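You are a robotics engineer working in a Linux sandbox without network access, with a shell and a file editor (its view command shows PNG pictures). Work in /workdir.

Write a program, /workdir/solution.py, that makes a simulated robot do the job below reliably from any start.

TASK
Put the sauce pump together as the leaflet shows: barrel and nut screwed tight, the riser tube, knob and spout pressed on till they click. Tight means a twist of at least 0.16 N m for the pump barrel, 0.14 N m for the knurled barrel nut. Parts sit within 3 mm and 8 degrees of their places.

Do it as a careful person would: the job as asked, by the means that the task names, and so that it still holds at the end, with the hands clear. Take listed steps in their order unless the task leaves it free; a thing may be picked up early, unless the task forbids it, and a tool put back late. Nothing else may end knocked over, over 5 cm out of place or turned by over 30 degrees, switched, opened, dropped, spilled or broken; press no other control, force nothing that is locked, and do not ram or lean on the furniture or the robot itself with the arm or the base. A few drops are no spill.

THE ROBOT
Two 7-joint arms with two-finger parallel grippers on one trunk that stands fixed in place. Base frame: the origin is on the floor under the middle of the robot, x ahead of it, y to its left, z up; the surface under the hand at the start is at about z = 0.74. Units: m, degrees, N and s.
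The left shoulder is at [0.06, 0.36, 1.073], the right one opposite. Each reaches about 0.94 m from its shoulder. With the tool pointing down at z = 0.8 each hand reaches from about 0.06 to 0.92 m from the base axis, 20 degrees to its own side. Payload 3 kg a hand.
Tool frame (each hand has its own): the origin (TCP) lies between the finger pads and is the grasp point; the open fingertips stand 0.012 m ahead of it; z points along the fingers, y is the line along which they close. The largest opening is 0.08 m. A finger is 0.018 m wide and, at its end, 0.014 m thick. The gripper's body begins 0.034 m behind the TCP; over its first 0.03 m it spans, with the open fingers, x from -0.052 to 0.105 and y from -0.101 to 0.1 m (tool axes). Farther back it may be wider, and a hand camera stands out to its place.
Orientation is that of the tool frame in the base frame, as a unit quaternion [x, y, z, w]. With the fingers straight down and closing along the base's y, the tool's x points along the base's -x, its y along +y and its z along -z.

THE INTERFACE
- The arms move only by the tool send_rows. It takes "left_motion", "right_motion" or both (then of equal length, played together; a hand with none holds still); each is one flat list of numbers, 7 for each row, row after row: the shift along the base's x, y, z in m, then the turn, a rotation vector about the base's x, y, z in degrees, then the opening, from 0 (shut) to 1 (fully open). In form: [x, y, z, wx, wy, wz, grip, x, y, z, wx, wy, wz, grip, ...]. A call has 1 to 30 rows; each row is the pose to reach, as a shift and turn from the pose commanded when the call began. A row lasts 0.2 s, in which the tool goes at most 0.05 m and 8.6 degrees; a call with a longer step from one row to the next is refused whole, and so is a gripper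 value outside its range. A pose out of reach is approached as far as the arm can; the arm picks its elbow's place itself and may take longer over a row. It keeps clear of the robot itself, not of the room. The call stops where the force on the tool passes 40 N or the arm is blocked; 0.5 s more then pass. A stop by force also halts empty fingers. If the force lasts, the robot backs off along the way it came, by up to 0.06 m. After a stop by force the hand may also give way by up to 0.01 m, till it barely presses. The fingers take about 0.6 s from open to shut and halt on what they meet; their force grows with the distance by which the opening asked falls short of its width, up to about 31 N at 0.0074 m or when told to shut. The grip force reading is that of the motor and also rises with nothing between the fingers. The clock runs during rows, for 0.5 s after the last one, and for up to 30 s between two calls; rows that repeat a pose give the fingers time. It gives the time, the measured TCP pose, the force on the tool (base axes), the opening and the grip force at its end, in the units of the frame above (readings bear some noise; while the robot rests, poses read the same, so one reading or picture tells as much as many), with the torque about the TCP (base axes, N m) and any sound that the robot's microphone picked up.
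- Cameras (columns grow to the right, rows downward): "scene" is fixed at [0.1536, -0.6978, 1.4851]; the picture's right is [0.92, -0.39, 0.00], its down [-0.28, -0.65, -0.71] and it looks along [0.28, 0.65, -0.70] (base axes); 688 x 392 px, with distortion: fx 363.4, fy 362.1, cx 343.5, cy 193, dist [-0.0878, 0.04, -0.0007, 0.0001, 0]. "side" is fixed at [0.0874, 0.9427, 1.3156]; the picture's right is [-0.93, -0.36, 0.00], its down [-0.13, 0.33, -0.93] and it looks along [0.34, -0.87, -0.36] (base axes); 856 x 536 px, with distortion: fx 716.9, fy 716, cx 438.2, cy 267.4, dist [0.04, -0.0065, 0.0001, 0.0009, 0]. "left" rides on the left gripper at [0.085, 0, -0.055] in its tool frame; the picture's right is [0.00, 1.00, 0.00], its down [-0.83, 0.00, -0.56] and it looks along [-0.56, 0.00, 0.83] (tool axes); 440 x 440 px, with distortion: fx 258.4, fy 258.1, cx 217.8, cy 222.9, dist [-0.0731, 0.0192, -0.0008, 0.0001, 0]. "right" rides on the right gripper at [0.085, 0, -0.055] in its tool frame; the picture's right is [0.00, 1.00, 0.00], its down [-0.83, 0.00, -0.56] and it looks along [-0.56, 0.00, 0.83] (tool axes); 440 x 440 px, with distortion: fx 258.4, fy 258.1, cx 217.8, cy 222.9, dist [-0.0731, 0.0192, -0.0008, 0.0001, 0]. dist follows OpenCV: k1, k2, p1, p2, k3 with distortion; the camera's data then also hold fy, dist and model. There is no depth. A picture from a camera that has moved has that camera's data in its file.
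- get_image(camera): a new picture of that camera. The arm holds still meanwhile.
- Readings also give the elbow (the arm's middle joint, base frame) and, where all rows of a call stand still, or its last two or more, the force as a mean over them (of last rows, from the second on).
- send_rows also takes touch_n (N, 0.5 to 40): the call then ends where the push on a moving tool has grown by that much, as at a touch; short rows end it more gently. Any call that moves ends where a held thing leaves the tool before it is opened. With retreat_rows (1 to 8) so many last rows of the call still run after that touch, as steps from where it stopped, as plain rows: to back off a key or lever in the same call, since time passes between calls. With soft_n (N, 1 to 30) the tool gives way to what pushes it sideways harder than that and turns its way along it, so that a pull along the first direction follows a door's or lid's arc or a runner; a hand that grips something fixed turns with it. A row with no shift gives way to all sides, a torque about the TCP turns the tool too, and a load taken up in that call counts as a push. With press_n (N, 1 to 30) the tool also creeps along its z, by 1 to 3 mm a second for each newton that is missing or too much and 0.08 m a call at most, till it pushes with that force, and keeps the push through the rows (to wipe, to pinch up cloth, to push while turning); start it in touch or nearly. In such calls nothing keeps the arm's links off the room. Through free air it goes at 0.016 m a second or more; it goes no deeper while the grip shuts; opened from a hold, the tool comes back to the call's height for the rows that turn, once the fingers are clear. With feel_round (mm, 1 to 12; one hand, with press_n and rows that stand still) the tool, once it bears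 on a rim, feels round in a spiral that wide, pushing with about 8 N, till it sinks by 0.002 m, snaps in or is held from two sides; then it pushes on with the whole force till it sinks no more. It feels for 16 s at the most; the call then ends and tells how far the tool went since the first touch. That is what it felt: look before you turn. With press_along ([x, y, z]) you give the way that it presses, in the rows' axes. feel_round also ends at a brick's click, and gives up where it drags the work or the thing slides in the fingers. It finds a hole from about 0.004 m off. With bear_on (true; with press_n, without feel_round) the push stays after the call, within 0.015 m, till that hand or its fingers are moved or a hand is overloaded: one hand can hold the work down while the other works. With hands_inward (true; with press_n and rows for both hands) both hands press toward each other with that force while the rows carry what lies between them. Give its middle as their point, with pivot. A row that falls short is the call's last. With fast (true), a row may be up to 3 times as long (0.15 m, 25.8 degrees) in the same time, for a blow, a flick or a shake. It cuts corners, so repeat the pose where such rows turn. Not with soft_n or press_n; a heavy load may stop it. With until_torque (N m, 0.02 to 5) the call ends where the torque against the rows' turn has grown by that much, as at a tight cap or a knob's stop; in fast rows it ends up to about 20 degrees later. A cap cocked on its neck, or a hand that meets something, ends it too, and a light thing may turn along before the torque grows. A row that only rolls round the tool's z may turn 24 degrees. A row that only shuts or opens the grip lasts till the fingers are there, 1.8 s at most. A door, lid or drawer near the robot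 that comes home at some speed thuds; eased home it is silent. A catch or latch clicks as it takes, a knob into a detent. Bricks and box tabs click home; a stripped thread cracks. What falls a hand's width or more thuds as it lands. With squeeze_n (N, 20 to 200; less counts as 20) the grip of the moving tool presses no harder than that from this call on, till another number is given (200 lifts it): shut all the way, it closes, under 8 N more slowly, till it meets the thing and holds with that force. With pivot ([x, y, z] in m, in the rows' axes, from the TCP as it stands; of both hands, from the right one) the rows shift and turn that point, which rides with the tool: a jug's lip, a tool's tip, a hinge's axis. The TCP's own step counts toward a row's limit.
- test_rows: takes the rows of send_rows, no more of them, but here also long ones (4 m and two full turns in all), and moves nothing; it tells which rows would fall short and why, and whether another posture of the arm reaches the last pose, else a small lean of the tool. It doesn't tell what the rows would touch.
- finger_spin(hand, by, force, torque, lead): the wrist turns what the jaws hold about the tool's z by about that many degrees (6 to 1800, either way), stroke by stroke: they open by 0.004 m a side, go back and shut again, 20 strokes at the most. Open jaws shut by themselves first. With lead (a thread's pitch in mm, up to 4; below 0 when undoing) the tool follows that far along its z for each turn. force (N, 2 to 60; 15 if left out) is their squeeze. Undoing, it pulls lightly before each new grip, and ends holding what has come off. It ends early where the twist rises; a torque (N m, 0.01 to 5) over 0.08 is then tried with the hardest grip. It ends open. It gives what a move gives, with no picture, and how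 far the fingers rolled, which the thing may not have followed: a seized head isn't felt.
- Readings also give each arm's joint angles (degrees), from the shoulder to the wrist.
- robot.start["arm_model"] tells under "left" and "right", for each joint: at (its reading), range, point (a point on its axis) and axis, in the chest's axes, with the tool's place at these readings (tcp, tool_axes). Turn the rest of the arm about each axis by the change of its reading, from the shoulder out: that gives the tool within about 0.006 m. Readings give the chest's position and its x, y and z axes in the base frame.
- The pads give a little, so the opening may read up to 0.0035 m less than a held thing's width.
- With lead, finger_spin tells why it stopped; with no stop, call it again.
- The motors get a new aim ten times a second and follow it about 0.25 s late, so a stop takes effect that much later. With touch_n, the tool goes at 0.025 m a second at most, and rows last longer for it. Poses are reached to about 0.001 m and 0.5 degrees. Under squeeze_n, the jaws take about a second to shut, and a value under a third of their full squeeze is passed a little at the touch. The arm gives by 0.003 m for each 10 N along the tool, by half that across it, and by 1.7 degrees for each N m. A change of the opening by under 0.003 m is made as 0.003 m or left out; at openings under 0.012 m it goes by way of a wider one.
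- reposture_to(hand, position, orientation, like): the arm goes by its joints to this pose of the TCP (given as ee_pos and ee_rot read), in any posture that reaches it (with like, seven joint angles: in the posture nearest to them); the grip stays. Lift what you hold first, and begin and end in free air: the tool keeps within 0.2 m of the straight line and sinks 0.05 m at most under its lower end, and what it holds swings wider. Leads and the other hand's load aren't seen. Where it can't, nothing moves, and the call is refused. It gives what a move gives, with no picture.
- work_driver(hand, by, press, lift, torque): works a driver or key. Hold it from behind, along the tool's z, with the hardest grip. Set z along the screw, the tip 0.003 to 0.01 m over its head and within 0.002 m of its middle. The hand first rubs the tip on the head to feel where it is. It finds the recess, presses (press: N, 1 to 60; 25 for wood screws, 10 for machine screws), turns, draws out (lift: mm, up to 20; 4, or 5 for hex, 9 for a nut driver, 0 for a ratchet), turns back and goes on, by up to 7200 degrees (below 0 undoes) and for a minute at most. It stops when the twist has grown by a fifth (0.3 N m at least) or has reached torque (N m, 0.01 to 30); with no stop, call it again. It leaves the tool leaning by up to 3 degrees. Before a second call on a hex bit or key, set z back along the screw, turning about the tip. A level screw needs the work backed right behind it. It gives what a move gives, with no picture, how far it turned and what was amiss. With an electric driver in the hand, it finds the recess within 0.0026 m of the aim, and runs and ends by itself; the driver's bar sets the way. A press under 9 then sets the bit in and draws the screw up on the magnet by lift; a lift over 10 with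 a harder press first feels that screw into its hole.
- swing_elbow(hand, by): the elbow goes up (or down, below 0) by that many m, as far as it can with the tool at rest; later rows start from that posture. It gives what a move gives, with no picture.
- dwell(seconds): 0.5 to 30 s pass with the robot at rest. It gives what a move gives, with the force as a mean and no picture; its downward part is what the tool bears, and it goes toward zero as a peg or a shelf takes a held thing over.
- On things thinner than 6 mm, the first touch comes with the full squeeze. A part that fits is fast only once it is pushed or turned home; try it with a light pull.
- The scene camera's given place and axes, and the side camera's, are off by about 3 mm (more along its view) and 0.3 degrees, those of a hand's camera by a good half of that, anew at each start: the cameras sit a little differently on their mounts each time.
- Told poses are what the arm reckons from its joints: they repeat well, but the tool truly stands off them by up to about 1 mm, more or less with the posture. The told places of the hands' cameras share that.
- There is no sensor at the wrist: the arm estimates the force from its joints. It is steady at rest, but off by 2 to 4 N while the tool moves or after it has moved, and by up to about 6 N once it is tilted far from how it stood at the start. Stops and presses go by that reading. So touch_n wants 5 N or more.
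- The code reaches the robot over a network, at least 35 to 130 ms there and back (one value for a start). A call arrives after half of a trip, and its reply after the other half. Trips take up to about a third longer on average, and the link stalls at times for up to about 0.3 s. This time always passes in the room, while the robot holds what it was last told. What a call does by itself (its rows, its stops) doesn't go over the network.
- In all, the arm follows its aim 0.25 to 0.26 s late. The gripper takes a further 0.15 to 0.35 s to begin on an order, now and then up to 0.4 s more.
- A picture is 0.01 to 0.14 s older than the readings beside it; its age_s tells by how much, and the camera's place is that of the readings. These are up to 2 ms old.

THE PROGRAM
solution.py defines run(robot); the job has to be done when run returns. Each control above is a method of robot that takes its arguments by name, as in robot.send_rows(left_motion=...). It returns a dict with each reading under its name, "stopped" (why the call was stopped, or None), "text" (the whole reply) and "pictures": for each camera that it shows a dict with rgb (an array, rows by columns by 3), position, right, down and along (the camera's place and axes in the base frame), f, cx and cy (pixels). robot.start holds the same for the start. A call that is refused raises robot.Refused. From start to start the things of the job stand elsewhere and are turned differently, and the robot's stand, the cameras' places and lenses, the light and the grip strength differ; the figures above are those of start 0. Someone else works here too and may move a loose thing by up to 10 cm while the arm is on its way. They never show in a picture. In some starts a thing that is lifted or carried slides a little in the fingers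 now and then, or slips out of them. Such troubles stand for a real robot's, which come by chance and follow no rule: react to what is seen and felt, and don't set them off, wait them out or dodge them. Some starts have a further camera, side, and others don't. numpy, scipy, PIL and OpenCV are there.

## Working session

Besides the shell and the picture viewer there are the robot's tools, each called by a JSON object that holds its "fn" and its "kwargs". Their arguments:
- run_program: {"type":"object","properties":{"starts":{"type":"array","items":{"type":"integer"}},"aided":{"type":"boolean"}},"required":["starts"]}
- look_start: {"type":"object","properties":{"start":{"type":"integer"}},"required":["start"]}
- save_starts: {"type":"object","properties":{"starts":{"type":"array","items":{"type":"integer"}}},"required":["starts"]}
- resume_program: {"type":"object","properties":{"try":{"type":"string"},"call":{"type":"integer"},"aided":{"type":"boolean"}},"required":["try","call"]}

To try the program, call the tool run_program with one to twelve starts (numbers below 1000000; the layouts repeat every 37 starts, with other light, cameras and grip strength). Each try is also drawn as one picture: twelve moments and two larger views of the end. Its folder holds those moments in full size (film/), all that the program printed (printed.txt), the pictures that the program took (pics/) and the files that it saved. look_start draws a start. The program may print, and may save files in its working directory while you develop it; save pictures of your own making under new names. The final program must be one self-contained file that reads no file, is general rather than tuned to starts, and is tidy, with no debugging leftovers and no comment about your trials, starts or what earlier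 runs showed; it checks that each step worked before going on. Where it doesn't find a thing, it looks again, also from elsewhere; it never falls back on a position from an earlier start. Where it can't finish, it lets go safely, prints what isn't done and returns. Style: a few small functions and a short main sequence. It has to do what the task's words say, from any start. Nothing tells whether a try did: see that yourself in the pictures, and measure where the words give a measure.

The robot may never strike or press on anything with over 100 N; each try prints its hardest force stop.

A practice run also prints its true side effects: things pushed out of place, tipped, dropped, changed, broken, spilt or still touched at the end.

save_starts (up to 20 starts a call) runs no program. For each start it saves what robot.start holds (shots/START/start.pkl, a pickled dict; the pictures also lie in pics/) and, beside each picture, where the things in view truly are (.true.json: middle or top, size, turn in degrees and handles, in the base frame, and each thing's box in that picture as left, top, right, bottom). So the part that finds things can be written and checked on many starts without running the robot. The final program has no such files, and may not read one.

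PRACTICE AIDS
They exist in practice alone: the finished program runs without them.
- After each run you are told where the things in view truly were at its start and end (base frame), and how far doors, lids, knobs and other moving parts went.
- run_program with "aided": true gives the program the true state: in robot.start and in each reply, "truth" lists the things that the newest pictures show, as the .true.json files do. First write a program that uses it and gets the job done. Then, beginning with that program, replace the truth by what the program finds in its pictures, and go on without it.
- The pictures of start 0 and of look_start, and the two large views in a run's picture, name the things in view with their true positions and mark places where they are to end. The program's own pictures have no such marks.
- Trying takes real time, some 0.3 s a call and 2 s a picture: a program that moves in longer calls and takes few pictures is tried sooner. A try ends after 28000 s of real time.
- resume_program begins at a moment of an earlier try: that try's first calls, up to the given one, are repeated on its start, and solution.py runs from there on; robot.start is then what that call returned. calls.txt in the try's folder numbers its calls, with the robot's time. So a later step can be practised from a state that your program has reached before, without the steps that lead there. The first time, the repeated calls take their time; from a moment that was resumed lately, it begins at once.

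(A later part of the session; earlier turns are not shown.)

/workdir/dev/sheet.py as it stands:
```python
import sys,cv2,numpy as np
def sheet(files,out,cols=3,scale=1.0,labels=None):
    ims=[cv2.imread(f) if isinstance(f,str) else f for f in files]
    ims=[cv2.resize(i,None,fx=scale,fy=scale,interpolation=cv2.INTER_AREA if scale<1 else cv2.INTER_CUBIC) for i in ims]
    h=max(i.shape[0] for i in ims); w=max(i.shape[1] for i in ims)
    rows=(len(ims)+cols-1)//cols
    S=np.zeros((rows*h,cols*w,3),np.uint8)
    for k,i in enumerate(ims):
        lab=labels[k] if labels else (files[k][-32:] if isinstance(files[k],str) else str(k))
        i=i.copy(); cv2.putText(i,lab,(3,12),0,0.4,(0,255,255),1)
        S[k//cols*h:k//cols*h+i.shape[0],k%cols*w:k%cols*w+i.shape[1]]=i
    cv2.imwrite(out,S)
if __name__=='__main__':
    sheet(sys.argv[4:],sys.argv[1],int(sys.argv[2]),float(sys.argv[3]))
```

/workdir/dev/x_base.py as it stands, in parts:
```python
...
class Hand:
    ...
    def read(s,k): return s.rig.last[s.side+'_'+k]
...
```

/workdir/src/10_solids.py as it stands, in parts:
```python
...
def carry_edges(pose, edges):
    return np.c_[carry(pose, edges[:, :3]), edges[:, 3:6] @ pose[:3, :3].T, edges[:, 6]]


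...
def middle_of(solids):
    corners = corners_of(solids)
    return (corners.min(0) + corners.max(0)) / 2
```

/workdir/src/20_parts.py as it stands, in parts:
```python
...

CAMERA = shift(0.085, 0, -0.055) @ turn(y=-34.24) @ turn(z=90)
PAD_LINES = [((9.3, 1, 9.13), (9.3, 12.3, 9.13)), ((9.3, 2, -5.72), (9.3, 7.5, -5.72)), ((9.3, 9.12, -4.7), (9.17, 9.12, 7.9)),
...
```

```bash
cd /workdir; cat src/35_search.py; cat dev/lib.py; cat /tmp/go.sh; cat /tmp/s1.py /tmp/s2.py
```

```text
# ---------------------------------------------------------------- searching

class Clues:
    """The edges of a picture that no known body accounts for, as a map of their nearness for each direction."""
    DIRECTIONS, UNSEEN = 12, 0.08

    def __init__(self, picture, parts, fixtures, colour=None):
        self.picture, self.fixtures, self.nearness = picture, fixtures, {}
        self.unseen = grow(picture.cover(picture.blockers + parts), 2)
        self.unseen[[0, -1]] = self.unseen[:, [0, -1]] = True
        drawn = np.zeros_like(self.unseen)
        for solids, pose in fixtures:
            u, v = picture.project(picture.edges_of(solids[:1], pose)[:, :3]).round().astype(int).T
            drawn[v, u] = True
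        wanted = ~self.unseen & (grow(picture.colour(colour), 3) if colour else ~grow(drawn, 2) & grow(~picture.colour("blue"), 2))
        u, v = np.clip(picture.points.round(), 0, picture.size - 1).astype(int).T
        keep = wanted[v, u] & (picture.strengths > 0.6)
        direction = np.arctan2(picture.normals[:, 1], picture.normals[:, 0]) / np.pi * self.DIRECTIONS
        self.gaps = np.empty((self.DIRECTIONS, *wanted.shape), np.float32)
        for index in range(self.DIRECTIONS):
            alike = keep & (abs((direction - index + self.DIRECTIONS / 2) % self.DIRECTIONS - self.DIRECTIONS / 2) < 1.1)
            blank = np.ones(wanted.shape, np.uint8)
            blank[v[alike], u[alike]] = 0
            self.gaps[index] = cv2.distanceTransform(blank, cv2.DIST_L2, 3)

    def vote(self, places, radius):
        """For each place: whether an edge shows within the radius of it, and whether it is in view at all."""
        eye = self.picture.pose[:3, 3]
        gap, shown = self.picture.sample(np.where(self.unseen, -1, self.gaps.min(0)), places)
        shown &= (gap >= 0) & ~hidden(places, eye, [(solids[:1], pose) for solids, pose in self.fixtures])
        return shown & (gap < 4 + radius * self.picture.focal / np.linalg.norm(places - eye, axis=1)), shown

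    def rate(self, edges, poses, reach):
        """For each pose, how much nearer its edges lie to like ones of the picture than chance would have it."""
        if reach not in self.nearness:
            near = np.exp(-np.minimum(self.gaps / reach, 9) ** 2 / 2)
            self.nearness[reach] = np.where(self.unseen, np.float32(self.UNSEEN), near - 0.8 * cv2.blur(near.mean(0), (9, 9)))
        picture, edges = self.picture, edges.astype(np.float32)
        local = (inverse(picture.pose) @ poses).astype(np.float32)
        x, y, z = (local[:, i, :3] @ edges[:, :3].T + local[:, i, 3:] for i in range(3))
        tx, ty, tz = (local[:, i, :3] @ edges[:, 3:6].T for i in range(3))
        z = np.maximum(z, np.float32(0.01))
        normal = np.arctan2(x * tz - tx * z, ty * z - y * tz)
        scale = np.float32(picture.focal) / z
        u, v = (np.clip(scale * (a + edges[:, 6] * b) + np.float32(c + 0.5), 0, int(n - 1)).astype(np.int32)
                for a, b, c, n in zip((x, y), (np.cos(normal), np.sin(normal)), picture.centre, picture.size))
        direction = (normal * np.float32(self.DIRECTIONS / np.pi) + np.float32(self.DIRECTIONS + 0.5)).astype(np.int32) % self.DIRECTIONS
        return self.nearness[reach][direction, v, u].mean(1)


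def grow(mask, pixels):
    return cv2.dilate(mask.astype(np.uint8), cv2.getStructuringElement(cv2.MORPH_ELLIPSE, (2 * pixels + 1,) * 2)) > 0


def grid_round(centre, span, step):
    steps = np.arange(-span, span, step)
    return np.stack(np.meshgrid(centre[0] + steps, centre[1] + steps, TABLE_Z), -1).reshape(-1, 3)


def poses_at(places, turns):
    """Poses from places and rotation vectors in radians."""
    poses = np.tile(np.eye(4), (len(places), 1, 1))
    poses[:, :3, :3], poses[:, :3, 3] = Rotation.from_rotvec(turns).as_matrix(), places
    return poses


def resting_poses(solids, rolls, clues, centre, count=90000):
    """Random poses in which a thing may rest round the centre, at places where the pictures show something."""
    corners, middle, grid = corners_of(solids), middle_of(solids), grid_round(centre, 0.33, 4 * MM)
    poses, places_by_height, count = [np.zeros((0, 4, 4))], {}, count // len(rolls) // len(LEVELS)
    for roll, level in itertools.product(rolls, LEVELS):
        resting = turn(x=roll) @ shift(*-middle)
        height = level * MM - carry(resting, corners)[:, 2].min()
        key = round(height / (6 * MM))
        if key not in places_by_height:
            votes, views = sum(np.array(clue.vote(grid + UP * height, np.ptp(corners, axis=0).min() / 2), int) for clue in clues)
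            places_by_height[key] = grid[(votes >= 2) & (votes > 0.7 * views)]
        if len(places_by_height[key]):
            places = RANDOM.choice(places_by_height[key], count) + UP * height
            poses.append(poses_at(places, np.outer(RANDOM.uniform(0, 2 * np.pi, count), UP)) @ resting)
    return np.concatenate(poses)


def best_of(poses, scores, middle, count):
    """The best poses, with only a few of them alike."""
    order = np.argsort(-scores)[:50 * count]
    cells = np.c_[(poses[order, :2, :3] @ middle + poses[order, :2, 3]) / (20 * MM), 0.7 * poses[order, :3, 2]].round().astype(int)
    taken, chosen = collections.Counter(), []
    for index, cell in zip(order, map(tuple, cells)):
        taken[cell] += 1
        if taken[cell] <= max(1, count // 25):
            chosen.append(index)
    return poses[chosen[:count]]


def unrest(skin, poses, supports):
    """For each pose, how far it floats above its supports or sinks into them."""
    points = (poses[:, :3, :3] @ skin.T + poses[:, :3, 3:]).transpose(0, 2, 1)
    return abs(gaps(points.reshape(-1, 3), supports).reshape(points.shape[:2]).min(1))


def some_of(rows, count):
    return rows[np.linspace(0, len(rows) - 1, count).astype(int)]


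def breed(solids, poses, clues, slack, supports=()):
    """The likeliest few poses of a thing: the given ones are rated, and the better ones varied again and again."""
    middle, edges = middle_of(solids), np.vstack([carry_edges(solid.frame, solid.edges) for solid in solids])
    skin = sparse(skin_of(solids, 3 * MM), 100)
    for reach, points, keep, spread in ((4, 24, 2000, 1), (3, 40, 800, 0.8), (3, 60, 400, 0.7), (2, 90, 200, 0.5), (1.5, 120, 100, 0.3), (1.5, 150, 6, 0)):
        scores = sum(clue.rate(some_of(edges, points), poses, reach) for clue in clues) / len(clues)
        if supports and len(poses):
            better = np.argsort(-scores)[:max(4 * keep, 1000)]
            poses, scores = poses[better], scores[better] - 0.03 * np.maximum(unrest(skin, poses[better], supports) / MM - reach, 0)
        poses = best_of(poses, scores, middle, keep)
        if spread and len(poses):
            children = np.repeat(poses @ shift(*middle), 9, 0)
            steps = RANDOM.normal(0, spread * slack, (len(children), 6))
            changes = poses_at(steps[:, :3], steps[:, 3:])
            children[:, :3, :3], children[:, :3, 3] = changes[:, :3, :3] @ children[:, :3, :3], children[:, :3, 3] + steps[:, :3]
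            poses = np.concatenate([poses, children @ shift(*-middle)])
    return poses


def best_fit(solids, guesses, pictures, slack, others=(), reaches=(2, 2, 1.5, 1, 1, 0.7)):
    fits = [fit(solids, guess, pictures, slack, others, reaches) for guess in guesses]
    return max(fits, key=lambda found: found[1], default=(None, 0))


def blue_slabs(pictures):
    """Poses of the blue boards, from left to right."""
    grid = grid_round((0.6, 0), 0.7, 4 * MM) + UP * SLAB[1][2] * MM
    votes = sum(np.logical_and(*picture.sample(picture.colour("blue") & ~grow(picture.cover(picture.blockers), 2), grid)) * 1 for picture in pictures)
    side = round(np.sqrt(len(grid)))
    count, labels, stats, _ = cv2.connectedComponentsWithStats(cv2.morphologyEx((votes > 0).astype(np.uint8).reshape(side, side), cv2.MORPH_OPEN, np.ones((3, 3))))
    slabs = []
    for label in 1 + np.argsort(-stats[1:, cv2.CC_STAT_AREA])[:2]:
        (x, y), (length, width), spin = cv2.minAreaRect(grid[labels.ravel() == label, :2].astype(np.float32))
        if min(length, width) > 0.15:
            slabs.append(shift(x, y, TABLE_Z) @ turn(z=(spin + (90 if length > width else 180)) % 180 - 90))
    return sorted(slabs, key=lambda pose: -pose[1, 3])
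import pickle,sys,glob,os,time
sys.path.insert(0,'/workdir/dev')
from sheet import sheet
SRC=os.environ.get('SRC','[0-3]*')
exec(''.join(open(f).read() for f in sorted(glob.glob(f'/workdir/src/{SRC}.py'))))
STARTS=[38,40,45,47,54,57,59,65,39,41,42,43]
def overlay(pic,bodies,s=3,crop=None,pad=12):
    im=cv2.resize(cv2.cvtColor(pic.image.astype(np.uint8),cv2.COLOR_RGB2BGR),None,fx=s,fy=s,interpolation=cv2.INTER_CUBIC)
    allp=[]
    for k,(sol,pose) in enumerate(bodies):
        e=pic.edges_of(sol,pose,[b for j,b in enumerate(bodies) if j!=k])
        if not len(e): continue
        px,n=pic.draw(e); w=pic.match(e,0.8)[2]
        if crop is None or k in crop: allp.append(px)
        for p,ww in zip(px,w):
            cv2.circle(im,tuple(np.round(((p+0.5)*s-0.5)*4).astype(int)),4,(0,255,0) if ww>0.4 else (0,0,255),-1,cv2.LINE_AA,2)
    if crop is not None and allp:
        a=np.vstack(allp); lo=np.maximum(a.min(0)-pad,0); hi=a.max(0)+pad
        im=im[int(lo[1]*s):int(hi[1]*s),int(lo[0]*s):int(hi[0]*s)]
    return im
def fitbox(im,w,h):
    k=min(w/im.shape[1],h/im.shape[0]); return cv2.resize(im,None,fx=k,fy=k,interpolation=cv2.INTER_AREA)
def toolof(r,h):
    T=shift(*r[h+'_ee_pos']); T[:3,:3]=Rotation.from_quat(r[h+'_ee_rot']).as_matrix(); return T
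def toldof(d):
    T=shift(*d['position']); T[:3,:3]=Rotation.from_matrix(np.c_[d['right'],d['down'],d['along']]).as_matrix(); return T
def loadc(s,run='023'):
    off=pickle.load(open('/tmp/fing.pkl','rb')); ps={}; T={}
    ds={os.path.basename(f)[:-4]:pickle.load(open(f,'rb')) for f in sorted(glob.glob(f'/workdir/runs/{run}_start{s}/*.pkl'))}
    for h in HANDS:
        own={k:d for k,d in ds.items() if np.linalg.norm(carry(toolof(d['read'],h),CAMERA[:3,3])-d['position'])<0.01}
        w=np.mean([d['position']-carry(toolof(d['read'],h),CAMERA[:3,3]) for d in own.values()],0)
        M=shift(*-CAMERA[:3,:3].T@(off[s,h]-np.array([0.6,0,-0.7])*MM))
        for k,d in own.items():
            ps[k]=Picture(d,shift(*-w)@toldof(d)@M,[(fingers(d['read'][h+'_gripper_width'],1.5),toolof(d['read'],h))])
            for t in d['truth']: T[t['name']+(str(t['centre']) if t['name']=='portion collar' else '')]=t
    return ps,T
TN={'block':'valve block','large ball':'large valve ball','small ball':'small valve ball','seal':'barrel seal','barrel':'pump barrel','riser':'riser tube','lid':'pump lid','spring':'return spring','plunger':'plunger','nut':'knurled barrel nut','knob':'plunger knob','spout':'sauce spout','yellow collar':'portion collar','green collar':'portion collar'}
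def versus(n,P,T):
    c=carry(P,middle_of(SHAPES[n])); l=[t for t in T if t['name']==TN[n]]
    if not l: return None
    t=min(l,key=lambda t:np.linalg.norm(c-t['centre']))
    return (c-t['centre'])*1000,angle(P[:3,2],UP),t['tilt']
def rectify(p,F,x0,x1,y0,y1,res=0.001):
    X,Y=np.meshgrid(np.arange(x0,x1,res),np.arange(y0,y1,res))
    uv=p.project(carry(F,np.stack([X,Y,0*X],-1))).astype(np.float32)
    return cv2.cvtColor(cv2.remap(p.image,uv[...,0],uv[...,1],cv2.INTER_CUBIC).clip(0,255).astype(np.uint8),cv2.COLOR_RGB2BGR)
export OMP_NUM_THREADS=1 OPENBLAS_NUM_THREADS=1; python3 /tmp/s1.py /tmp/o1 38 40 45 47 54 57 & python3 /tmp/s1.py /tmp/o2 59 65 39 41 42 43; wait; python3 /tmp/s2.py
exec(open('/workdir/dev/lib.py').read())
def slack_of(n):
    k=np.degrees(3*MM/(np.linalg.norm(np.ptp(corners_of(SHAPES[n]),axis=0))/2))
    return leeway(3,0.3 if n in('block','leaflet') else 3,0.01 if n in ('block','leaflet','large ball','small ball') else k,k)
res=[]
for s in map(int,sys.argv[2:]):
    ps,T=loadc(s); K={}; B={}
    for b,P,h in zip(('barrel board','lid board'),blue_slabs([ps['Lw'],ps['Rw']]),'LR'):
        P1,a=fit(SHAPES[b][:1],P,[ps[h+k] for k in 'w0123'],leeway(10,0.3,0.01,3),reaches=(8,6,4,3,2,1.5,1,1,0.7)); t=T[b]
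        B[b]=(SHAPES[b],P1)
    t=T['sauce pump leaflet']; P=shift(*t['centre'][:2],0.74)@turn(z=t['yaw']+90)@shift(x=-0.0995)
    P,a=fit(SHAPES['leaflet'],P,[ps[k] for k in ('Lw','Rw','L0','R0','L1','R1')],slack_of('leaflet'))
    B['leaflet']=(SHAPES['leaflet'],P); K['print']=(SHAPES['print'],P)
    sup=list(B.values())+[(SHAPES['table'],shift(z=0.74))]
    for h,b,names in (('L','barrel board',('block','seal','barrel','plunger','spring','riser','large ball','small ball')),('R','lid board',('yellow collar','green collar','lid','nut','knob','spout'))):
        pics=[ps[h+k] for k in 'w0123']
        for n in names:
            t0=time.time(); known=list(K.values())
            clues=[Clues(p,known,list(B.values()),COLOURS.get(n)) for p in pics]; t1=time.time()
            c=breed(SHAPES[n],resting_poses(SHAPES[n],ROLLS[n],clues,B[b][1][:3,3]),clues,slack_of(n),sup); t2=time.time()
            r=sorted((fit(SHAPES[n],P,pics,slack_of(n)*(1,1,0.3,0.5,0.5,1),known[1:],reaches=(2,2,1.5,1,1,0.7)) for P in c),key=lambda r:-r[1])
            E=np.vstack([carry_edges(so.frame,so.edges) for so in SHAPES[n]]); rows=[]
            for P,a in r:
                e,ti,tt=versus(n,P,T.values())
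                if n in('spring','seal','nut','yellow collar','green collar'): ti,tt=min(ti,180-ti),min(tt,180-tt)
                rows.append((a,float(sum(cl.rate(E,P[None],1.5) for cl in clues)[0]/5),np.linalg.norm(e),abs(ti-tt),P))
            good=[x for x in rows if x[2]<6 and x[3]<25]
            if good: K[n]=(SHAPES[n],good[0][4])
            res.append((s,n,rows))
pickle.dump(res,open(sys.argv[1],'wb'))
import pickle,collections,numpy as np
res=pickle.load(open('/tmp/o1','rb'))+pickle.load(open('/tmp/o2','rb'))
by=collections.defaultdict(list)
for s,n,rows in res: by[n].append((s,rows))
for n,l in by.items():
    ga,gr,fa,fr,bad,err=[],[],[],[],[],[]
    for s,rows in l:
        good=[x for x in rows if x[2]<6 and x[3]<25]; far=[x for x in rows if x[2]>25]
        if good: ga.append(good[0][0]); gr.append(good[0][1]); err.append(good[0][2])
        if far: fa.append(max(x[0] for x in far)); fr.append(max(x[1] for x in far))
        if not good: bad.append(f'{s}:missing')
        elif rows[0] is not good[0]: bad.append(f'{s}:{rows[0][2]:.0f}mm/{rows[0][3]:.0f}d a{rows[0][0]:.2f}>{good[0][0]:.2f} r{rows[0][1]:.2f}/{good[0][1]:.2f}')
    print(f'{n:13s} true a {min(ga):.2f}/{np.median(ga):.2f} r {min(gr):.2f}/{np.median(gr):.2f} | false a {max(fa+[0]):.2f} r {max(fr+[0]):.2f} | err {np.median(err):.1f}/{max(err):.1f}',bad)
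```

```bash
cd /workdir; cat dev/x_base.py; cat solution.py | head -80; cat dev/truth.py; cat dev/fing.py; cat dev/mk.sh
```

```text
import pickle
def fingers(w):
    w=w*500
    return [Box((-11,w-1,-40),(11,w+16,13),drawn=False),Box((-11,-w-16,-40),(11,-w+1,13),drawn=False),Box((-32,-102,-100),(32,102,-33),drawn=False),Box((-13,w+4,-40),(13,w+30,-10),drawn=False),Box((-13,-w-30,-40),(13,-w-4,-10),drawn=False)]
class Rig:
    def __init__(s,robot):
        s.r=robot; s.last=robot.start; s.truth={}; s.note(robot.start)
        s.hands={h:Hand(s,h) for h in HANDS}
    def note(s,r):
        for t in r.get('truth') or []: s.truth[t['name']]=t
        s.seen=r.get('truth')
    def call(s,name,**k):
        s.last=getattr(s.r,name)(**k); return s.last
    def tell(s,*names):
        for t in s.seen or []:
            if any(n in t['name'] for n in names): print('   T',t['name'],t['centre'],t['yaw'],t['tilt'],t['foot_top_z'])
class Hand:
    def __init__(s,rig,side):
        s.rig,s.side=rig,side; s.grip=min(1,s.read('gripper_width')/0.08); s.mount=np.eye(4)
        if s.read('gripper_force')>5: s.grip=0
        s.aim=s.pose
    def read(s,k): return s.rig.last[s.side+'_'+k]
    @property
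    def pose(s):
        T=shift(*s.read('ee_pos')); T[:3,:3]=Rotation.from_quat(s.read('ee_rot')).as_matrix(); return T
    def say(s,tag=''):
        r=s.rig.last; extra=[l for l in r['text'].split('\n') if not l.startswith(('left','right','chest','clock'))]
        print(tag,np.round(s.pose[:3,3],4),'F',s.read('contact_force'),'M',s.read('wrist_torque'),'w',s.read('gripper_width'),s.read('gripper_force'),extra)
    def rows(s,rows,**k):
        return s.rig.call('send_rows',**{s.side+'_motion':[float(x) for r in rows for x in r]},**k)
    def move(s,goal,step=0.035,**k):
        while True:
            d=goal[:3,3]-s.aim[:3,3]; w=rotation_vector(goal@inverse(s.aim))
            n=int(max(1,np.ceil(np.linalg.norm(d)/step),np.ceil(np.linalg.norm(w)/8))); m=min(n,30)
            r=s.rows([[*(d*i/n),*(w*i/n),s.grip] for i in range(1,m+1)],**k)
            s.aim=s.pose if r['stopped'] or 'press_n' in k else shift(*d*m/n)@about(s.aim[:3,3],turn(*w*m/n))@s.aim
            if r['stopped'] and not k: s.say('STOP')
            if n<=30 or r['stopped']: return r
    def exact(s,goal):
        s.move(goal,step=0.008); s.rig.call('dwell',seconds=0.5)
        e=goal@inverse(s.pose); err=goal[:3,3]-s.pose[:3,3]
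        if np.linalg.norm(err)>0.0004: print('  err',np.round(err*1000,1),np.round(rotation_vector(e),2)); s.aim=s.pose; s.move(goal)
    def by(s,x=0,y=0,z=0,**k): return s.move(shift(x,y,z)@s.aim,**k)
    def jaws(s,w,**k):
        s.grip=w/0.08; return s.rows([[0,0,0,0,0,0,s.grip]],**k)
    def over(s,goal,z):
        p=s.aim.copy()
        if p[2,3]<z: p[2,3]=z; s.move(p)
        g=goal.copy(); g[2,3]=max(z,g[2,3]); s.move(g); s.move(goal)
    def pic(s,name=None):
        r=s.rig.r.get_image(camera=s.side); d=r['pictures'][s.side]; s.rig.note(r)
        if name: pickle.dump({**d,'truth':r.get('truth'),'read':{k:v for k,v in s.rig.last.items() if k not in('pictures','arm_model')}},open(name+'.pkl','wb'))
        return Picture(d,s.mount,[(fingers(s.read('gripper_width')),s.pose)])
    def view(s,target,dist,yaw,pitch,name=None,z=1.0):
        T=tool(0,0,0,yaw,pitch); T[:3,3]=np.array(target)-carry(T,np.array([-0.42,0,0.907])*dist+[0.085,0,-0.055])
        s.over(T,z); return s.pic(name)
def tool(x,y,z,yaw=0,pitch=0): return shift(x,y,z)@turn(z=yaw)@turn(y=-pitch)@DOWN
def tpose(t,dy=0): return shift(*t['centre'][:2],t['foot_top_z'][0])@turn(z=t['yaw']+90)@shift(y=dy)
REST=leeway(3,0.3,0.1,3)
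def tell(g,*n):
    for t in g.seen:
        if t['name'] in n: print('   T',t['name'],t['centre'],t['yaw'],t['tilt'],t['foot_top_z'])
def grab(L,name,p,open_,yaw=0,shut=0,z=0.97,up=0.05):
    L.grip=open_/0.08; L.over(tool(*(p+[0,0,0.04]),yaw),z); L.pic('pre_'+name); L.exact(tool(*p,yaw)); L.jaws(shut); L.say('grip '+name)
    if up: L.by(z=up); L.say('lift'); return L.pic('held_'+name)
"""Assembles the sauce pump in the order of its leaflet.

Every part has a solid model. The hand cameras find a part by fitting the model's
edges to their pictures; the same models serve to choose grasps that touch nothing else.
Poses are 4 x 4 matrices in the base frame, in metres.
"""
import itertools

import cv2
import numpy as np
from scipy.spatial import cKDTree
from scipy.spatial.transform import Rotation

MM = 0.001
TABLE_Z = 0.74
BOARD_Z = TABLE_Z + 13 * MM
HANDS = ("left", "right")


class Trouble(Exception):
    """A step could not be done."""


# ---------------------------------------------------------------- poses

def shift(x=0.0, y=0.0, z=0.0):
    pose = np.eye(4)
    pose[:3, 3] = x, y, z
    return pose


def turn(x=0.0, y=0.0, z=0.0):
    """The turn by a rotation vector in degrees."""
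    pose = np.eye(4)
    pose[:3, :3] = cv2.Rodrigues(np.radians([x, y, z]))[0]
    return pose


def inverse(pose):
    return np.linalg.inv(pose)


def carry(pose, points):
    return np.asarray(points) @ pose[:3, :3].T + pose[:3, 3]


def rotation_vector(pose):
    return Rotation.from_matrix(pose[:3, :3]).as_rotvec(degrees=True)


def unit(v):
    return v / (np.linalg.norm(v, axis=-1, keepdims=True) + 1e-12)


def angle(a, b):
    return np.degrees(np.arccos(np.clip(unit(np.asarray(a, float)) @ unit(np.asarray(b, float)), -1, 1)))


def swing(a, b):
    """The shortest turn that takes direction a to direction b."""
    axis = np.cross(a, b)
    if np.linalg.norm(axis) < 1e-9:
        axis = np.cross(a, [0.6, 0.8, 0.01])
    return turn(*unit(axis) * angle(a, b))


def about(point, motion):
    """The motion, taken about the point instead of the origin."""
    return shift(*point) @ motion @ shift(*-np.asarray(point))


def heading(pose):
    return np.degrees(np.arctan2(pose[1, 0], pose[0, 0]))


UP = np.array([0.0, 0.0, 1.0])
DOWN = turn(y=180)


# ---------------------------------------------------------------- solids
import json,glob,collections
def truth(s):
    out=[]
    for f in glob.glob(f'/workdir/shots/{s}/pics/*.true.json'):
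        for t in json.load(open(f))['things']:
            if not any(o['name']==t['name'] and o['centre']==t['centre'] for o in out): out.append(t)
    return out
if __name__=='__main__':
    by=collections.defaultdict(list)
    import os
    for s in range(40):
        if not os.path.exists(f'/workdir/shots/{s}'): continue
        for t in truth(s): by[t['name']].append((s,t))
    for n,l in by.items():
        print(n, l[0][1]['size'])
        last=None
        for s,t in l:
            k=(t['centre'],t['yaw'],t['tilt'],t['foot_top_z'])
            if k!=last: print('  ',s,*k)
            last=k
exec(open('/workdir/dev/ds.py').read())
class Wire(Solid):
    def __init__(s,lines,sp=1):
        s.edges=np.vstack([segment(np.array(a)*MM,np.array(b)*MM,sp*MM) for a,b in lines]); s.low,s.high=s.edges[:,:3].min(0),s.edges[:,:3].max(0)
    def hides(s,start,way,reach): return np.zeros(len(start),bool)
def FW(w=80):
    out=[]
    for sg in (1,-1):
        p=lambda x,y,z:(x,sg*(w/2+y),z)
        out+=[(p(8.7,1,9.83),p(8.7,12.3,9.83)),(p(8.7,2,-5.02),p(8.7,7.5,-5.02)),(p(8.7,9.12,-4),p(8.57,9.12,8.6)),(p(8.7,14,-4),p(8.52,14,8.6)),(p(-8.7,1.5,-5.09),p(-8.7,7,-5.09)),(p(-7.6,8.2,-5.02),p(7.7,8.2,-5.02))]
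    return [Wire(out)]
def meanpic(s,h):
    ds=[pickle.load(open(f'/workdir/runs/023_start{s}/{h[0].upper()}{k}.pkl','rb')) for k in 'w0123']
    d={**ds[0],'rgb':np.mean([d['rgb'] for d in ds],0)}; r=d['read']
    T=shift(*r[h+'_ee_pos']); T[:3,:3]=Rotation.from_quat(r[h+'_ee_rot']).as_matrix()
    p=Picture(d,np.eye(4)); T=p.told@inverse(shift(0.085,0,-0.055)@turn(y=-34.24)@turn(z=90)); p.tool=T; p.w=r[h+'_gripper_width']; return p
def fingerfit(p):
    W=FW(); c=[p.tool@shift(*np.array(d)*MM) for d in itertools.product(np.arange(-6,6.1,1),np.arange(-5,5.1,1),(-4,-2,0,2,4))]
    e=W[0].edges; sc=[p.match(carry_edges(T,e),1.5)[2].sum() for T in c]
    return max((fit(W,c[i],[p],leeway(2,2,0.01,0.01),reaches=(2,1.5,1,1,0.7,0.7)) for i in np.argsort(sc)[-4:]),key=lambda r:r[1])
if __name__=='__main__':
  ims=[]; out={}
  for s in STARTS:
    for h in HANDS:
        p=meanpic(s,h); T,a=fingerfit(p); out[s,h]=(inverse(p.tool)@T)[:3,3]
        print(s,h,p.w,round(a,2),(out[s,h]*1000).round(2),((inverse(p.tool)@p.told)[:3,3]*1000).round(1))
        if len(ims)<4: ims.append(overlay(p,[(FW(),T)],4)[270*4:440*4,0:140*4])
  pickle.dump(out,open('/tmp/fing.pkl','wb'))
  sheet(ims,'/tmp/a.png',4,0.7)
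#!/bin/bash
cd /workdir; cat src/00_head.py src/10_solids.py src/20_parts.py src/30_vision.py dev/x_base.py $@ > solution.py
```

View /workdir/start0/pics/000_scene.png

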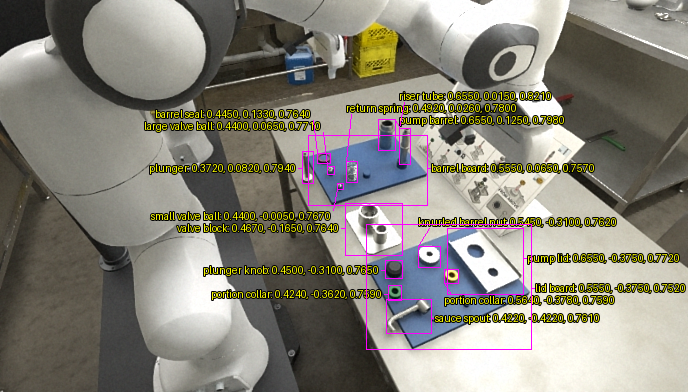

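```bash
cd /workdir; python3 - <<'E'
import re
p='src/20_parts.py'; s=open(p).read()
i=s.index('ROLLS = '); j=s.index('CAMERA = ')
s=s[:i]+'''ROLLS = collections.defaultdict(lambda: (0, 0, 30, 55, 90, 180), {
    "block": (0,), "large ball": (0,), "small ball": (0,), "lid": (0, 0, 15, -15, 180), "spout": range(0, 360, 30),
    **dict.fromkeys(("barrel", "riser", "spring", "plunger"), (0, 82, 90, 98))})

'''+s[j:]
open(p,'w').write(s)
p='src/35_search.py'; s=open(p).read()
s=s.replace('''    middle, edges = middle_of(solids), np.vstack([carry_edges(solid.frame, solid.edges) for solid in solids])
    skin''','''    middle, edges = middle_of(solids), sketch_of(solids)
    skin''')
s=s.replace('''def breed(''','''def sketch_of(solids):
    """The edges of a thing as seen from anywhere: flanks, which always show, count double."""
    edges = np.vstack([carry_edges(solid.frame, solid.edges) for solid in solids])
    return np.repeat(edges, 1 + (edges[:, 6] != 0), 0)


def breed(''')
open(p,'w').write(s)
E
sed -i 's/E=np.vstack(\[carry_edges(so.frame,so.edges) for so in SHAPES\[n\]\])/E=sketch_of(SHAPES[n])/' /tmp/s1.py; cp /tmp/s1.py /tmp/s2.py /tmp/go.sh dev/; time bash /tmp/go.sh
```

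```text
block         true a 0.43/0.54 r 0.28/0.31 | false a 0.36 r 0.23 | err 1.2/2.6 []
seal          true a 0.57/0.66 r 0.66/0.69 | false a 0.00 r 0.00 | err 0.9/3.4 []
barrel        true a 0.35/0.52 r 0.23/0.28 | false a 0.39 r 0.19 | err 1.1/5.4 ['65:missing']
plunger       true a 0.30/0.59 r 0.26/0.38 | false a 0.29 r 0.32 | err 1.0/5.1 ['65:13mm/0d a0.34>0.30 r0.22/0.26']
spring        true a 0.31/0.37 r 0.23/0.33 | false a 0.22 r 0.15 | err 1.2/1.8 []
riser         true a 0.22/0.39 r 0.17/0.21 | false a 0.23 r 0.17 | err 1.3/5.9 ['45:11mm/3d a0.26>0.22 r0.13/0.17']
large ball    true a 0.44/0.50 r 0.49/0.50 | false a 0.45 r 0.32 | err 1.7/3.9 []
small ball    true a 0.39/0.48 r 0.41/0.50 | false a 0.31 r 0.21 | err 1.5/2.6 []
yellow collar true a 0.41/0.62 r 0.38/0.54 | false a 0.00 r 0.00 | err 1.1/2.9 []
green collar  true a 0.47/0.67 r 0.40/0.56 | false a 0.00 r 0.00 | err 1.3/2.6 []
lid           true a 0.46/0.63 r 0.55/0.60 | false a 0.00 r 0.00 | err 1.4/2.4 ['40:11mm/175d a0.59>0.52 r0.57/0.59', '47:11mm/176d a0.56>0.52 r0.56/0.55', '59:12mm/177d a0.63>0.62 r0.59/0.60', '65:6mm/3d a0.50>0.46 r0.50/0.59', '39:9mm/175d a0.57>0.53 r0.56/0.57']
nut           true a 0.50/0.66 r 0.40/0.46 | false a 0.56 r 0.28 | err 1.4/3.3 []
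knob          true a 0.48/0.67 r 0.43/0.53 | false a 0.00 r 0.00 | err 1.5/2.7 ['38:5mm/180d a0.71>0.71 r0.43/0.57', '47:8mm/179d a0.68>0.68 r0.43/0.56', '54:6mm/180d a0.78>0.77 r0.42/0.55', '57:5mm/179d a0.82>0.79 r0.41/0.53', '59:7mm/179d a0.66>0.65 r0.41/0.52', '41:5mm/179d a0.75>0.73 r0.40/0.53', '42:5mm/180d a0.75>0.74 r0.41/0.54']
spout         true a 0.24/0.39 r 0.27/0.33 | false a 0.28 r 0.21 | err 2.4/5.3 ['59:missing', '65:5mm/62d a0.32>0.31 r0.30/0.33']
real	4m8.553s
user	8m6.370s
sys	0m1.867s
```

```bash
cd /workdir; wc -c dev/x[0-9]*.py; cat dev/x7.py dev/x12.py dev/x13.py dev/x14.py dev/x15.py | cut -c1-260
```

```text
 2110 dev/x1.py
  960 dev/x10.py
 1481 dev/x11.py
 1342 dev/x12.py
 1808 dev/x13.py
 2041 dev/x14.py
  918 dev/x15.py
  856 dev/x2.py
  714 dev/x3.py
 1288 dev/x4.py
  687 dev/x5.py
 1271 dev/x6.py
 1367 dev/x7.py
 1425 dev/x8.py
 1134 dev/x9.py
19402 total
def run(robot):
    g=Rig(robot); L,R=g.hands['left'],g.hands['right']; R.grip=1
    big=np.array([0.4660,-0.1398,0.788]); small=np.array([0.4648,-0.2061,0.788])
    def grab(name,p,open_,yaw=0,shut=0,z=0.97,up=0.05):
        L.grip=open_/0.08; L.over(tool(*(p+[0,0,0.04]),yaw),z); L.pic('pre_'+name); L.exact(tool(*p,yaw)); L.jaws(shut); L.say('grip '+name)
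        if up: L.by(z=up); L.say('lift'); return L.pic('held_'+name)
    R.move(tool(0.6,-0.45,1.0,90))
    grab('riser',np.r_[small[:2],0.771+0.112],0.05,z=0.99,up=0); g.tell('riser')
    for i in range(10):
        L.by(z=-0.0015); L.say('push'); L.pic(); g.tell('riser')
        if 'click' in g.last['text']: break
    L.by(z=0.003); L.jaws(0.05); L.say(); L.by(z=0.06); L.pic('after_riser'); g.tell('riser','block')
    L.over(tool(0.45,0.3,1.05),1.0)
    # lid: tool yaw 90 -> camera side
    c=big+[-0.0004,-0.029,0]
    R.move(tool(*c[:2],0.935,89)); R.pic('at_lid'); g.tell('lid')
    R.move(tool(*c[:2],0.90,89),touch_n=6); R.say('down'); R.pic('at_lid2'); g.tell('pump lid')
    R.move(tool(*c[:2],0.86,89),touch_n=6); R.say('down'); R.pic('at_lid3'); g.tell('pump lid','barrel','riser')
    R.jaws(0.06); R.say(); R.by(z=0.08); R.pic('after_lid'); g.tell('pump lid','barrel','riser')
    R.move(tool(0.5,-0.45,1.05,0))
    grab('spring',np.array([0.492,0.0268,0.753+0.05]),0.05); g.tell('spring')
def run(robot):
    g=Rig(robot); L,R=g.hands['left'],g.hands['right']
    c=np.array([0.4660,-0.1400,0.875])
    G=lambda az,z,back=0:tool(c[0],c[1],z,az,-44)@shift(z=-0.006-back)
    z=0.873; R.move(G(160,z))
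    for k in range(16):
        R.jaws(0); m0=R.read('wrist_torque')[2]
        rows=[[*(T[:3,3]-R.aim[:3,3]),*rotation_vector(T@inverse(R.aim)),0] for T in [G(a,z-(160-a)/360*0.002) for a in range(154,69,-6)]]
        r=R.rows(rows,until_torque=0.35); R.aim=G(70,z-0.0005); R.pic(); T=g.truth
        print(k,m0,R.read('wrist_torque'),R.read('contact_force'),round(heading(R.pose)),T['knurled barrel nut']['yaw'],T['knurled barrel nut']['foot_top_z'],T['valve block']['yaw'],T['valve block']['centre'],r['stopped'],r.get('heard'))
        if r['stopped']: break
        z-=0.0005
        R.jaws(0.058)
        R.rows([[*(T[:3,3]-R.aim[:3,3]),*rotation_vector(T@inverse(R.aim)),R.grip] for T in [G(a,z) for a in range(76,161,6)]]); R.aim=G(160,z)
    R.aim=R.pose; print(r['text'])
    for i in range(8):
        R.move(about(c,turn(z=-2))@R.aim); r=g.call('dwell',seconds=0.5); R.pic(); T=g.truth
        print(R.read('wrist_torque'),R.read('contact_force'),round(heading(R.pose)),T['knurled barrel nut']['yaw'],T['knurled barrel nut']['foot_top_z'],T['valve block']['yaw'],T['valve block']['centre'],r['stopped'],r.get('heard'))
def run(robot):
    g=Rig(robot); L,R=g.hands['left'],g.hands['right']
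    R.jaws(0.06); R.aim=R.pose; R.move(R.aim@shift(z=-0.08)); R.move(tool(0.42,-0.14,1.02,160,-44)); R.move(tool(0.45,-0.3,1.05,0)); R.move(tool(0.48,-0.14,1.02,0)); R.pic(); tell(g,'plunger','pump barrel','riser tube')
    big=np.array([0.4652,-0.1388,0])
    for n,p in (('yellow',[0.564,-0.378,0.7675]),('green',[0.424,-0.362,0.7675])):
        grab(R,n,np.array(p),0.05); tell(g,'portion collar')
        R.over(tool(*big+[0,0,0.953]),0.98); R.pic('at_'+n)
        R.by(z=-0.05,touch_n=6); R.say('down'); R.jaws(0.04); R.pic('on_'+n); tell(g,'portion collar','plunger'); R.by(z=0.06)
    grab(R,'knob',np.array([0.45,-0.31,0.770]),0.06); tell(g,'plunger knob')
    R.over(tool(*big+[0,0,0.956]),0.98); R.pic('at_knob')
    R.by(z=-0.03,touch_n=6); R.say('down'); R.pic('on_knob'); tell(g,'plunger knob','plunger')
    for i in range(12):
        R.by(z=-0.0015); R.say('push'); R.pic(); tell(g,'plunger knob')
        if 'heard' in g.last['text'] or R.read('contact_force')[2]>28: break
    R.jaws(0.05); R.by(z=0.08); R.pic('after_knob'); tell(g,'plunger knob','plunger','portion collar')
    # handover rehearsal
    S=shift(0.45,0.10,1.05)@turn(x=-45)
    A=S@shift(-0.06,0,0.025)@turn(x=90)@DOWN     # from -y side
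    B=S@shift(0,0,0.021)@turn(z=180)@DOWN
    print(A.round(2),B.round(2))
    R.grip=0.011/0.08; L.grip=0.04/0.08
    R.move(tool(0.4,-0.1,1.1)); R.move(A); R.say('A'); print(R.read('joint angles'))
    L.move(tool(0.45,0.3,1.12,-90)); L.move(tool(0.45,0.3,1.12,-180)); L.move(B@shift(z=-0.07)); L.say('B0'); print(L.read('joint angles')); L.pic('h0')
    L.move(B,step=0.01); L.say('B'); print(B[:3,3]); L.pic('h1'); R.pic('h2')
    for i in range(4): L.move(S@shift(x=-0.003)@inverse(S)@L.aim); L.say('nearer')
def run(robot):
    g=Rig(robot); L,R=g.hands['left'],g.hands['right']
    L.move(L.aim@shift(z=-0.08)); L.move(tool(0.45,0.35,1.12,-180)); R.move(tool(0.45,-0.14,1.05,45))
    R.pic(); tell(g,'plunger','riser tube')
    big=np.array([0.4658,-0.1387,0])
    def push(H,name):
        for i in range(12):
            H.by(z=-0.0015); H.say('push'); H.pic(); tell(g,name)
            if 'heard' in g.last['text'] or H.read('contact_force')[2]>28: break
    grab(R,'knob',np.array([0.45,-0.31,0.770]),0.06,90); tell(g,'plunger knob')
    R.over(tool(*big+[0,0,0.956],90),0.98); R.pic('at_knob')
    R.by(z=-0.03,touch_n=6); R.say('down'); R.pic('on_knob'); tell(g,'plunger knob','plunger')
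    push(R,'plunger knob')
    R.jaws(0.05); R.by(z=0.08); R.pic('after_knob'); tell(g,'plunger knob','plunger','portion collar')
    P=np.array([[ 0.9793,  0.0972, -0.1774,  0.4648],[ 0.1771,  0.0117,  0.9841, -0.4311],[ 0.0978, -0.9952, -0.0058,  0.7647],[0,0,0,1]]); P[:3,:3]=Rotation.from_matrix(P[:3,:3]).as_matrix()
    c=carry(P,[-0.055,0,0.0263]); A=tool(c[0],c[1],0.7667,heading(P)-8)
    grab(R,'spout',A[:3,3],0.035,heading(P)-8,z=1.0); tell(g,'sauce spout')
    GA=inverse(P)@A
    S=shift(0.48,0.05,1.03)@turn(x=-45)
    B=S@shift(0,0,0.021)@turn(z=180)@DOWN
    R.over(S@GA,1.03); R.say('A'); R.pic('h0')
    L.grip=0.04/0.08; L.move(B@shift(z=-0.07)); L.pic('h1'); tell(g,'sauce spout')
    L.move(B,touch_n=6); L.say('B'); L.pic('h2'); L.jaws(0); L.say('shut'); R.say(); R.jaws(0.03); R.move(R.aim@shift(z=-0.06)); L.pic('h3'); tell(g,'sauce spout')
    R.move(tool(0.45,-0.4,1.1))
    L.move(tool(0.459,-0.204,1.0,-186)); L.move(tool(0.459,-0.204,0.935,-186)); L.pic('h4'); tell(g,'sauce spout','riser tube')
    L.by(z=-0.03,touch_n=6); L.say('down'); L.pic('h5'); tell(g,'sauce spout','riser tube')
    if L.pose[2,3]>0.923:
        L.rows([[0,0,0,0,0,0,0]]*3,press_n=10,feel_round=3); L.say('feel'); L.aim=L.pose
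    push(L,'sauce spout')
    L.jaws(0.04); L.by(z=0.08); L.pic('h6'); tell(g,'sauce spout','riser tube','plunger knob')
def run(robot):
    g=Rig(robot); L,R=g.hands['left'],g.hands['right']
    for H,y in ((L,0.2),(R,-0.3)): H.over(tool(0.42,y,1.12),1.0)
    L.pic('Lw'); R.pic('Rw')
    for H,O,sg,b,names in ((L,R,1,'barrel board',('riser tube','plunger','return spring')),(R,L,-1,'lid board',('sauce spout',))):
        O.over(tool(0.35,-sg*0.45,1.12),1.05)
        c=g.truth[b]['centre']
        for k,yaw in enumerate((45,-45,-135,-205)):
            T=tool(c[0],c[1],0.99,sg*yaw)@shift(x=0.06); H.move(T,step=0.048); H.pic(f'{H.side[0].upper()}{k}')
        H.move(tool(c[0],c[1],0.99,-sg*90))
        for n in names:
            t=g.truth[n]; p=t['centre']; z=max(0.90,t['foot_top_z'][1]+0.06)
            if p[0]>c[0]+0.05 or n=='riser tube': z=max(z,0.92)
            H.over(tool(p[0]-0.01,p[1],z,-sg*90),0.97); H.pic(n.split()[-1]+'0')
            H.move(tool(p[0]-0.01,p[1],z,0)); H.pic(n.split()[-1]+'1')
        H.by(z=0.1)
```

```bash
cd /workdir; df -h . | tail -1; grep -rh "heard" runs/*/printed.txt | cut -c1-330 | sort | uniq | head -8; echo; grep -rhi "reach\|short" runs/*/printed.txt | cut -c1-330 | sort | uniq | head -8; echo; cat dev/x2.py dev/x3.py dev/x4.py | cut -c1-220; ls runs/023_start38 runs/023_start38/pics | head -50 | tr '\n' ' '; cat runs/023_start38/pics/002*.json | head -c 700
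```

```text
/dev/vda        252G  2.2G   80G   3% /
push [ 0.4651 -0.2064  0.8818] F [-0.9, 4.3, 17.8] M [0.41, 0.23, 0.02] w 0.0216 30.5 ['heard: snap']
push [ 0.4663 -0.1384  0.9398] F [-3.3, -3.3, 15.5] M [0.14, -0.04, -0.16] w 0.0372 30.4 ['heard: snap', 'stops so far: 3, the hardest at 44 N']

{'stopped': None, 'text': 'every row is in reach', 'every row is in reach': '', 'truth': [{'name': 'valve block', 'centre': [0.466, -0.164, 0.764], 'size': [0.15, 0.1, 0.048], 'yaw': -91.0, 'tilt': 0, 'foot_top_z': [0.74, 0.788]}, {'name': 'pump lid', 'centre': [0.465, -0.169, 0.857], 'size': [0.15, 0.102, 0.014], 'yaw': -91.0, 

def run(robot):
    g=Rig(robot); L,R=g.hands['left'],g.hands['right']
    L.mount[:3,3]=np.array([2.0,0.2,0.2])*MM; R.mount[:3,3]=np.array([0.45,0.6,-0.8])*MM
    L.grip=0.3
    L.move(tool(0.5,0.08,1.1))
    # right camera looks along +y, level
    def look(tg,dist,name):
        T=tool(0,0,0,90,62); T[:3,3]=np.array(tg)-carry(T,np.array([-0.56,0,0.83])*dist+[0.085,0,-0.055]); R.move(T); R.pic(name)
    look((0.5,0.08,1.17),0.33,'g_side')
    L.move(tool(0.5,0.08,1.1,-90)); R.pic('g_a')
    L.move(tool(0.5,0.08,1.1,-45)); R.pic('g_b')
    L.move(tool(0.5,0.08,1.1,90)); R.pic('g_c')
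    look((0.5,0.08,1.11),0.21,'g_d')
    L.jaws(0.08); R.pic('g_e')
    L.jaws(0.0); R.pic('g_f')
    L.move(tool(0.5,0.08,1.1,90)@turn(y=0)); 
    L.move(tool(0.5,0.1,1.1,0)); L.jaws(0.05); R.pic('g_g')
    R.jaws(0.0); R.pic('own0'); R.jaws(0.03); R.pic('own30')
def run(robot):
    g=Rig(robot); L,R=g.hands['left'],g.hands['right']
    L.grip=0.055/0.08; p=np.array([0.4452,0.1333,0.7730])
    L.over(tool(*p+[0,0,0.02]),0.93)
    def trial(k,q,w0,w):
        L.move(tool(*q+[0,0,0.02])); L.jaws(w0); L.exact(tool(*q)); L.pic(f'r{k}'); L.jaws(w); L.say(f'w{w}'); L.pic(f's{k}'); g.tell('seal')
        L.by(z=0.008,step=0.001); L.say('up'); L.pic(f'u{k}'); g.tell('seal')
        L.by(z=0.03); L.pic(f'v{k}'); g.tell('seal')
        if g.truth['barrel seal']['centre'][2]>0.78: L.exact(tool(*q)); L.jaws(w0); L.pic();  g.tell('seal')
        L.move(tool(*q+[0,0,0.02]))
    trial(0,p,0.05,0.0378)
    trial(1,p+[0,0.018,0.004],0.012,0.0)
    trial(2,p+[0,0,0.004],0.0,0.007)
def run(robot):
    g=Rig(robot); L,R=g.hands['left'],g.hands['right']
    big=np.array([0.4664,-0.1402,0.788]); small=np.array([0.4676,-0.2065,0.788])
    def grab(name,p,open_,yaw=0,shut=0,z=0.97):
        L.grip=open_/0.08; L.over(tool(*(p+[0,0,0.04]),yaw),z); L.pic('pre_'+name); L.exact(tool(*p,yaw)); L.jaws(shut); L.say('grip '+name); L.by(z=0.05); L.say('lift'); return L.pic('held_'+name)
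    grab('seal',np.array([0.4452,0.1333,0.777]),0,shut=0.007); g.tell('seal')
    L.over(tool(*(big+[0,0,0.025])),0.9); L.pic('at_seal'); L.exact(tool(*(big+[0,0,0.001]))); L.pic('in_seal'); g.tell('seal'); L.say(); L.jaws(0.0); L.say('drop'); L.by(z=0.06); L.pic('after_seal'); g.tell('seal','bloc
    grab('barrel',np.array([0.6549,0.1255,0.84]),0.06); g.tell('pump barrel')
    L.over(tool(*(big+[0,0,0.087+0.006])),0.99); L.pic('at_barrel'); L.say('above')
    L.by(z=-0.03,touch_n=6); L.say('touch'); L.pic('in_barrel'); g.tell('pump barrel','seal','block')
    for i in range(2):
        r=g.call('finger_spin',hand='left',by=1440,force=30,torque=0.25,lead=2); L.say('spin'); L.pic(); g.tell('pump barrel','seal','block')
        if 'stopped:' in r['text']: break
    L.aim=L.pose; L.grip=0.06/0.08; L.by(z=0.06); L.pic('after_barrel'); g.tell('pump barrel','seal','block')
runs/023_start38: L0.pkl L1.pkl L2.pkl L3.pkl Lw.pkl R0.pkl R1.pkl R2.pkl R3.pkl Rw.pkl calls.txt film film.png pics plunger0.pkl plunger1.pkl printed.txt solution.py spout0.pkl spout1.pkl spring0.pkl spring1.pkl tube0.pkl tube1.pkl  runs/023_start38/pics: 000_left.json 000_left.png 000_right.json 000_right.png 000_scene.json 000_scene.png 000_side.json 000_side.png 007_left.json 007_left.png 008_right.json 008_right.png 012_left.json 012_left.png 015_left.json 015_left.png 017_left.json 017_left.png 020_left.json 020_left.png 025_left.json 025_left.png 027_left.json cat: 'runs/023_start38/pics/002*.json': No such file or directory
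```

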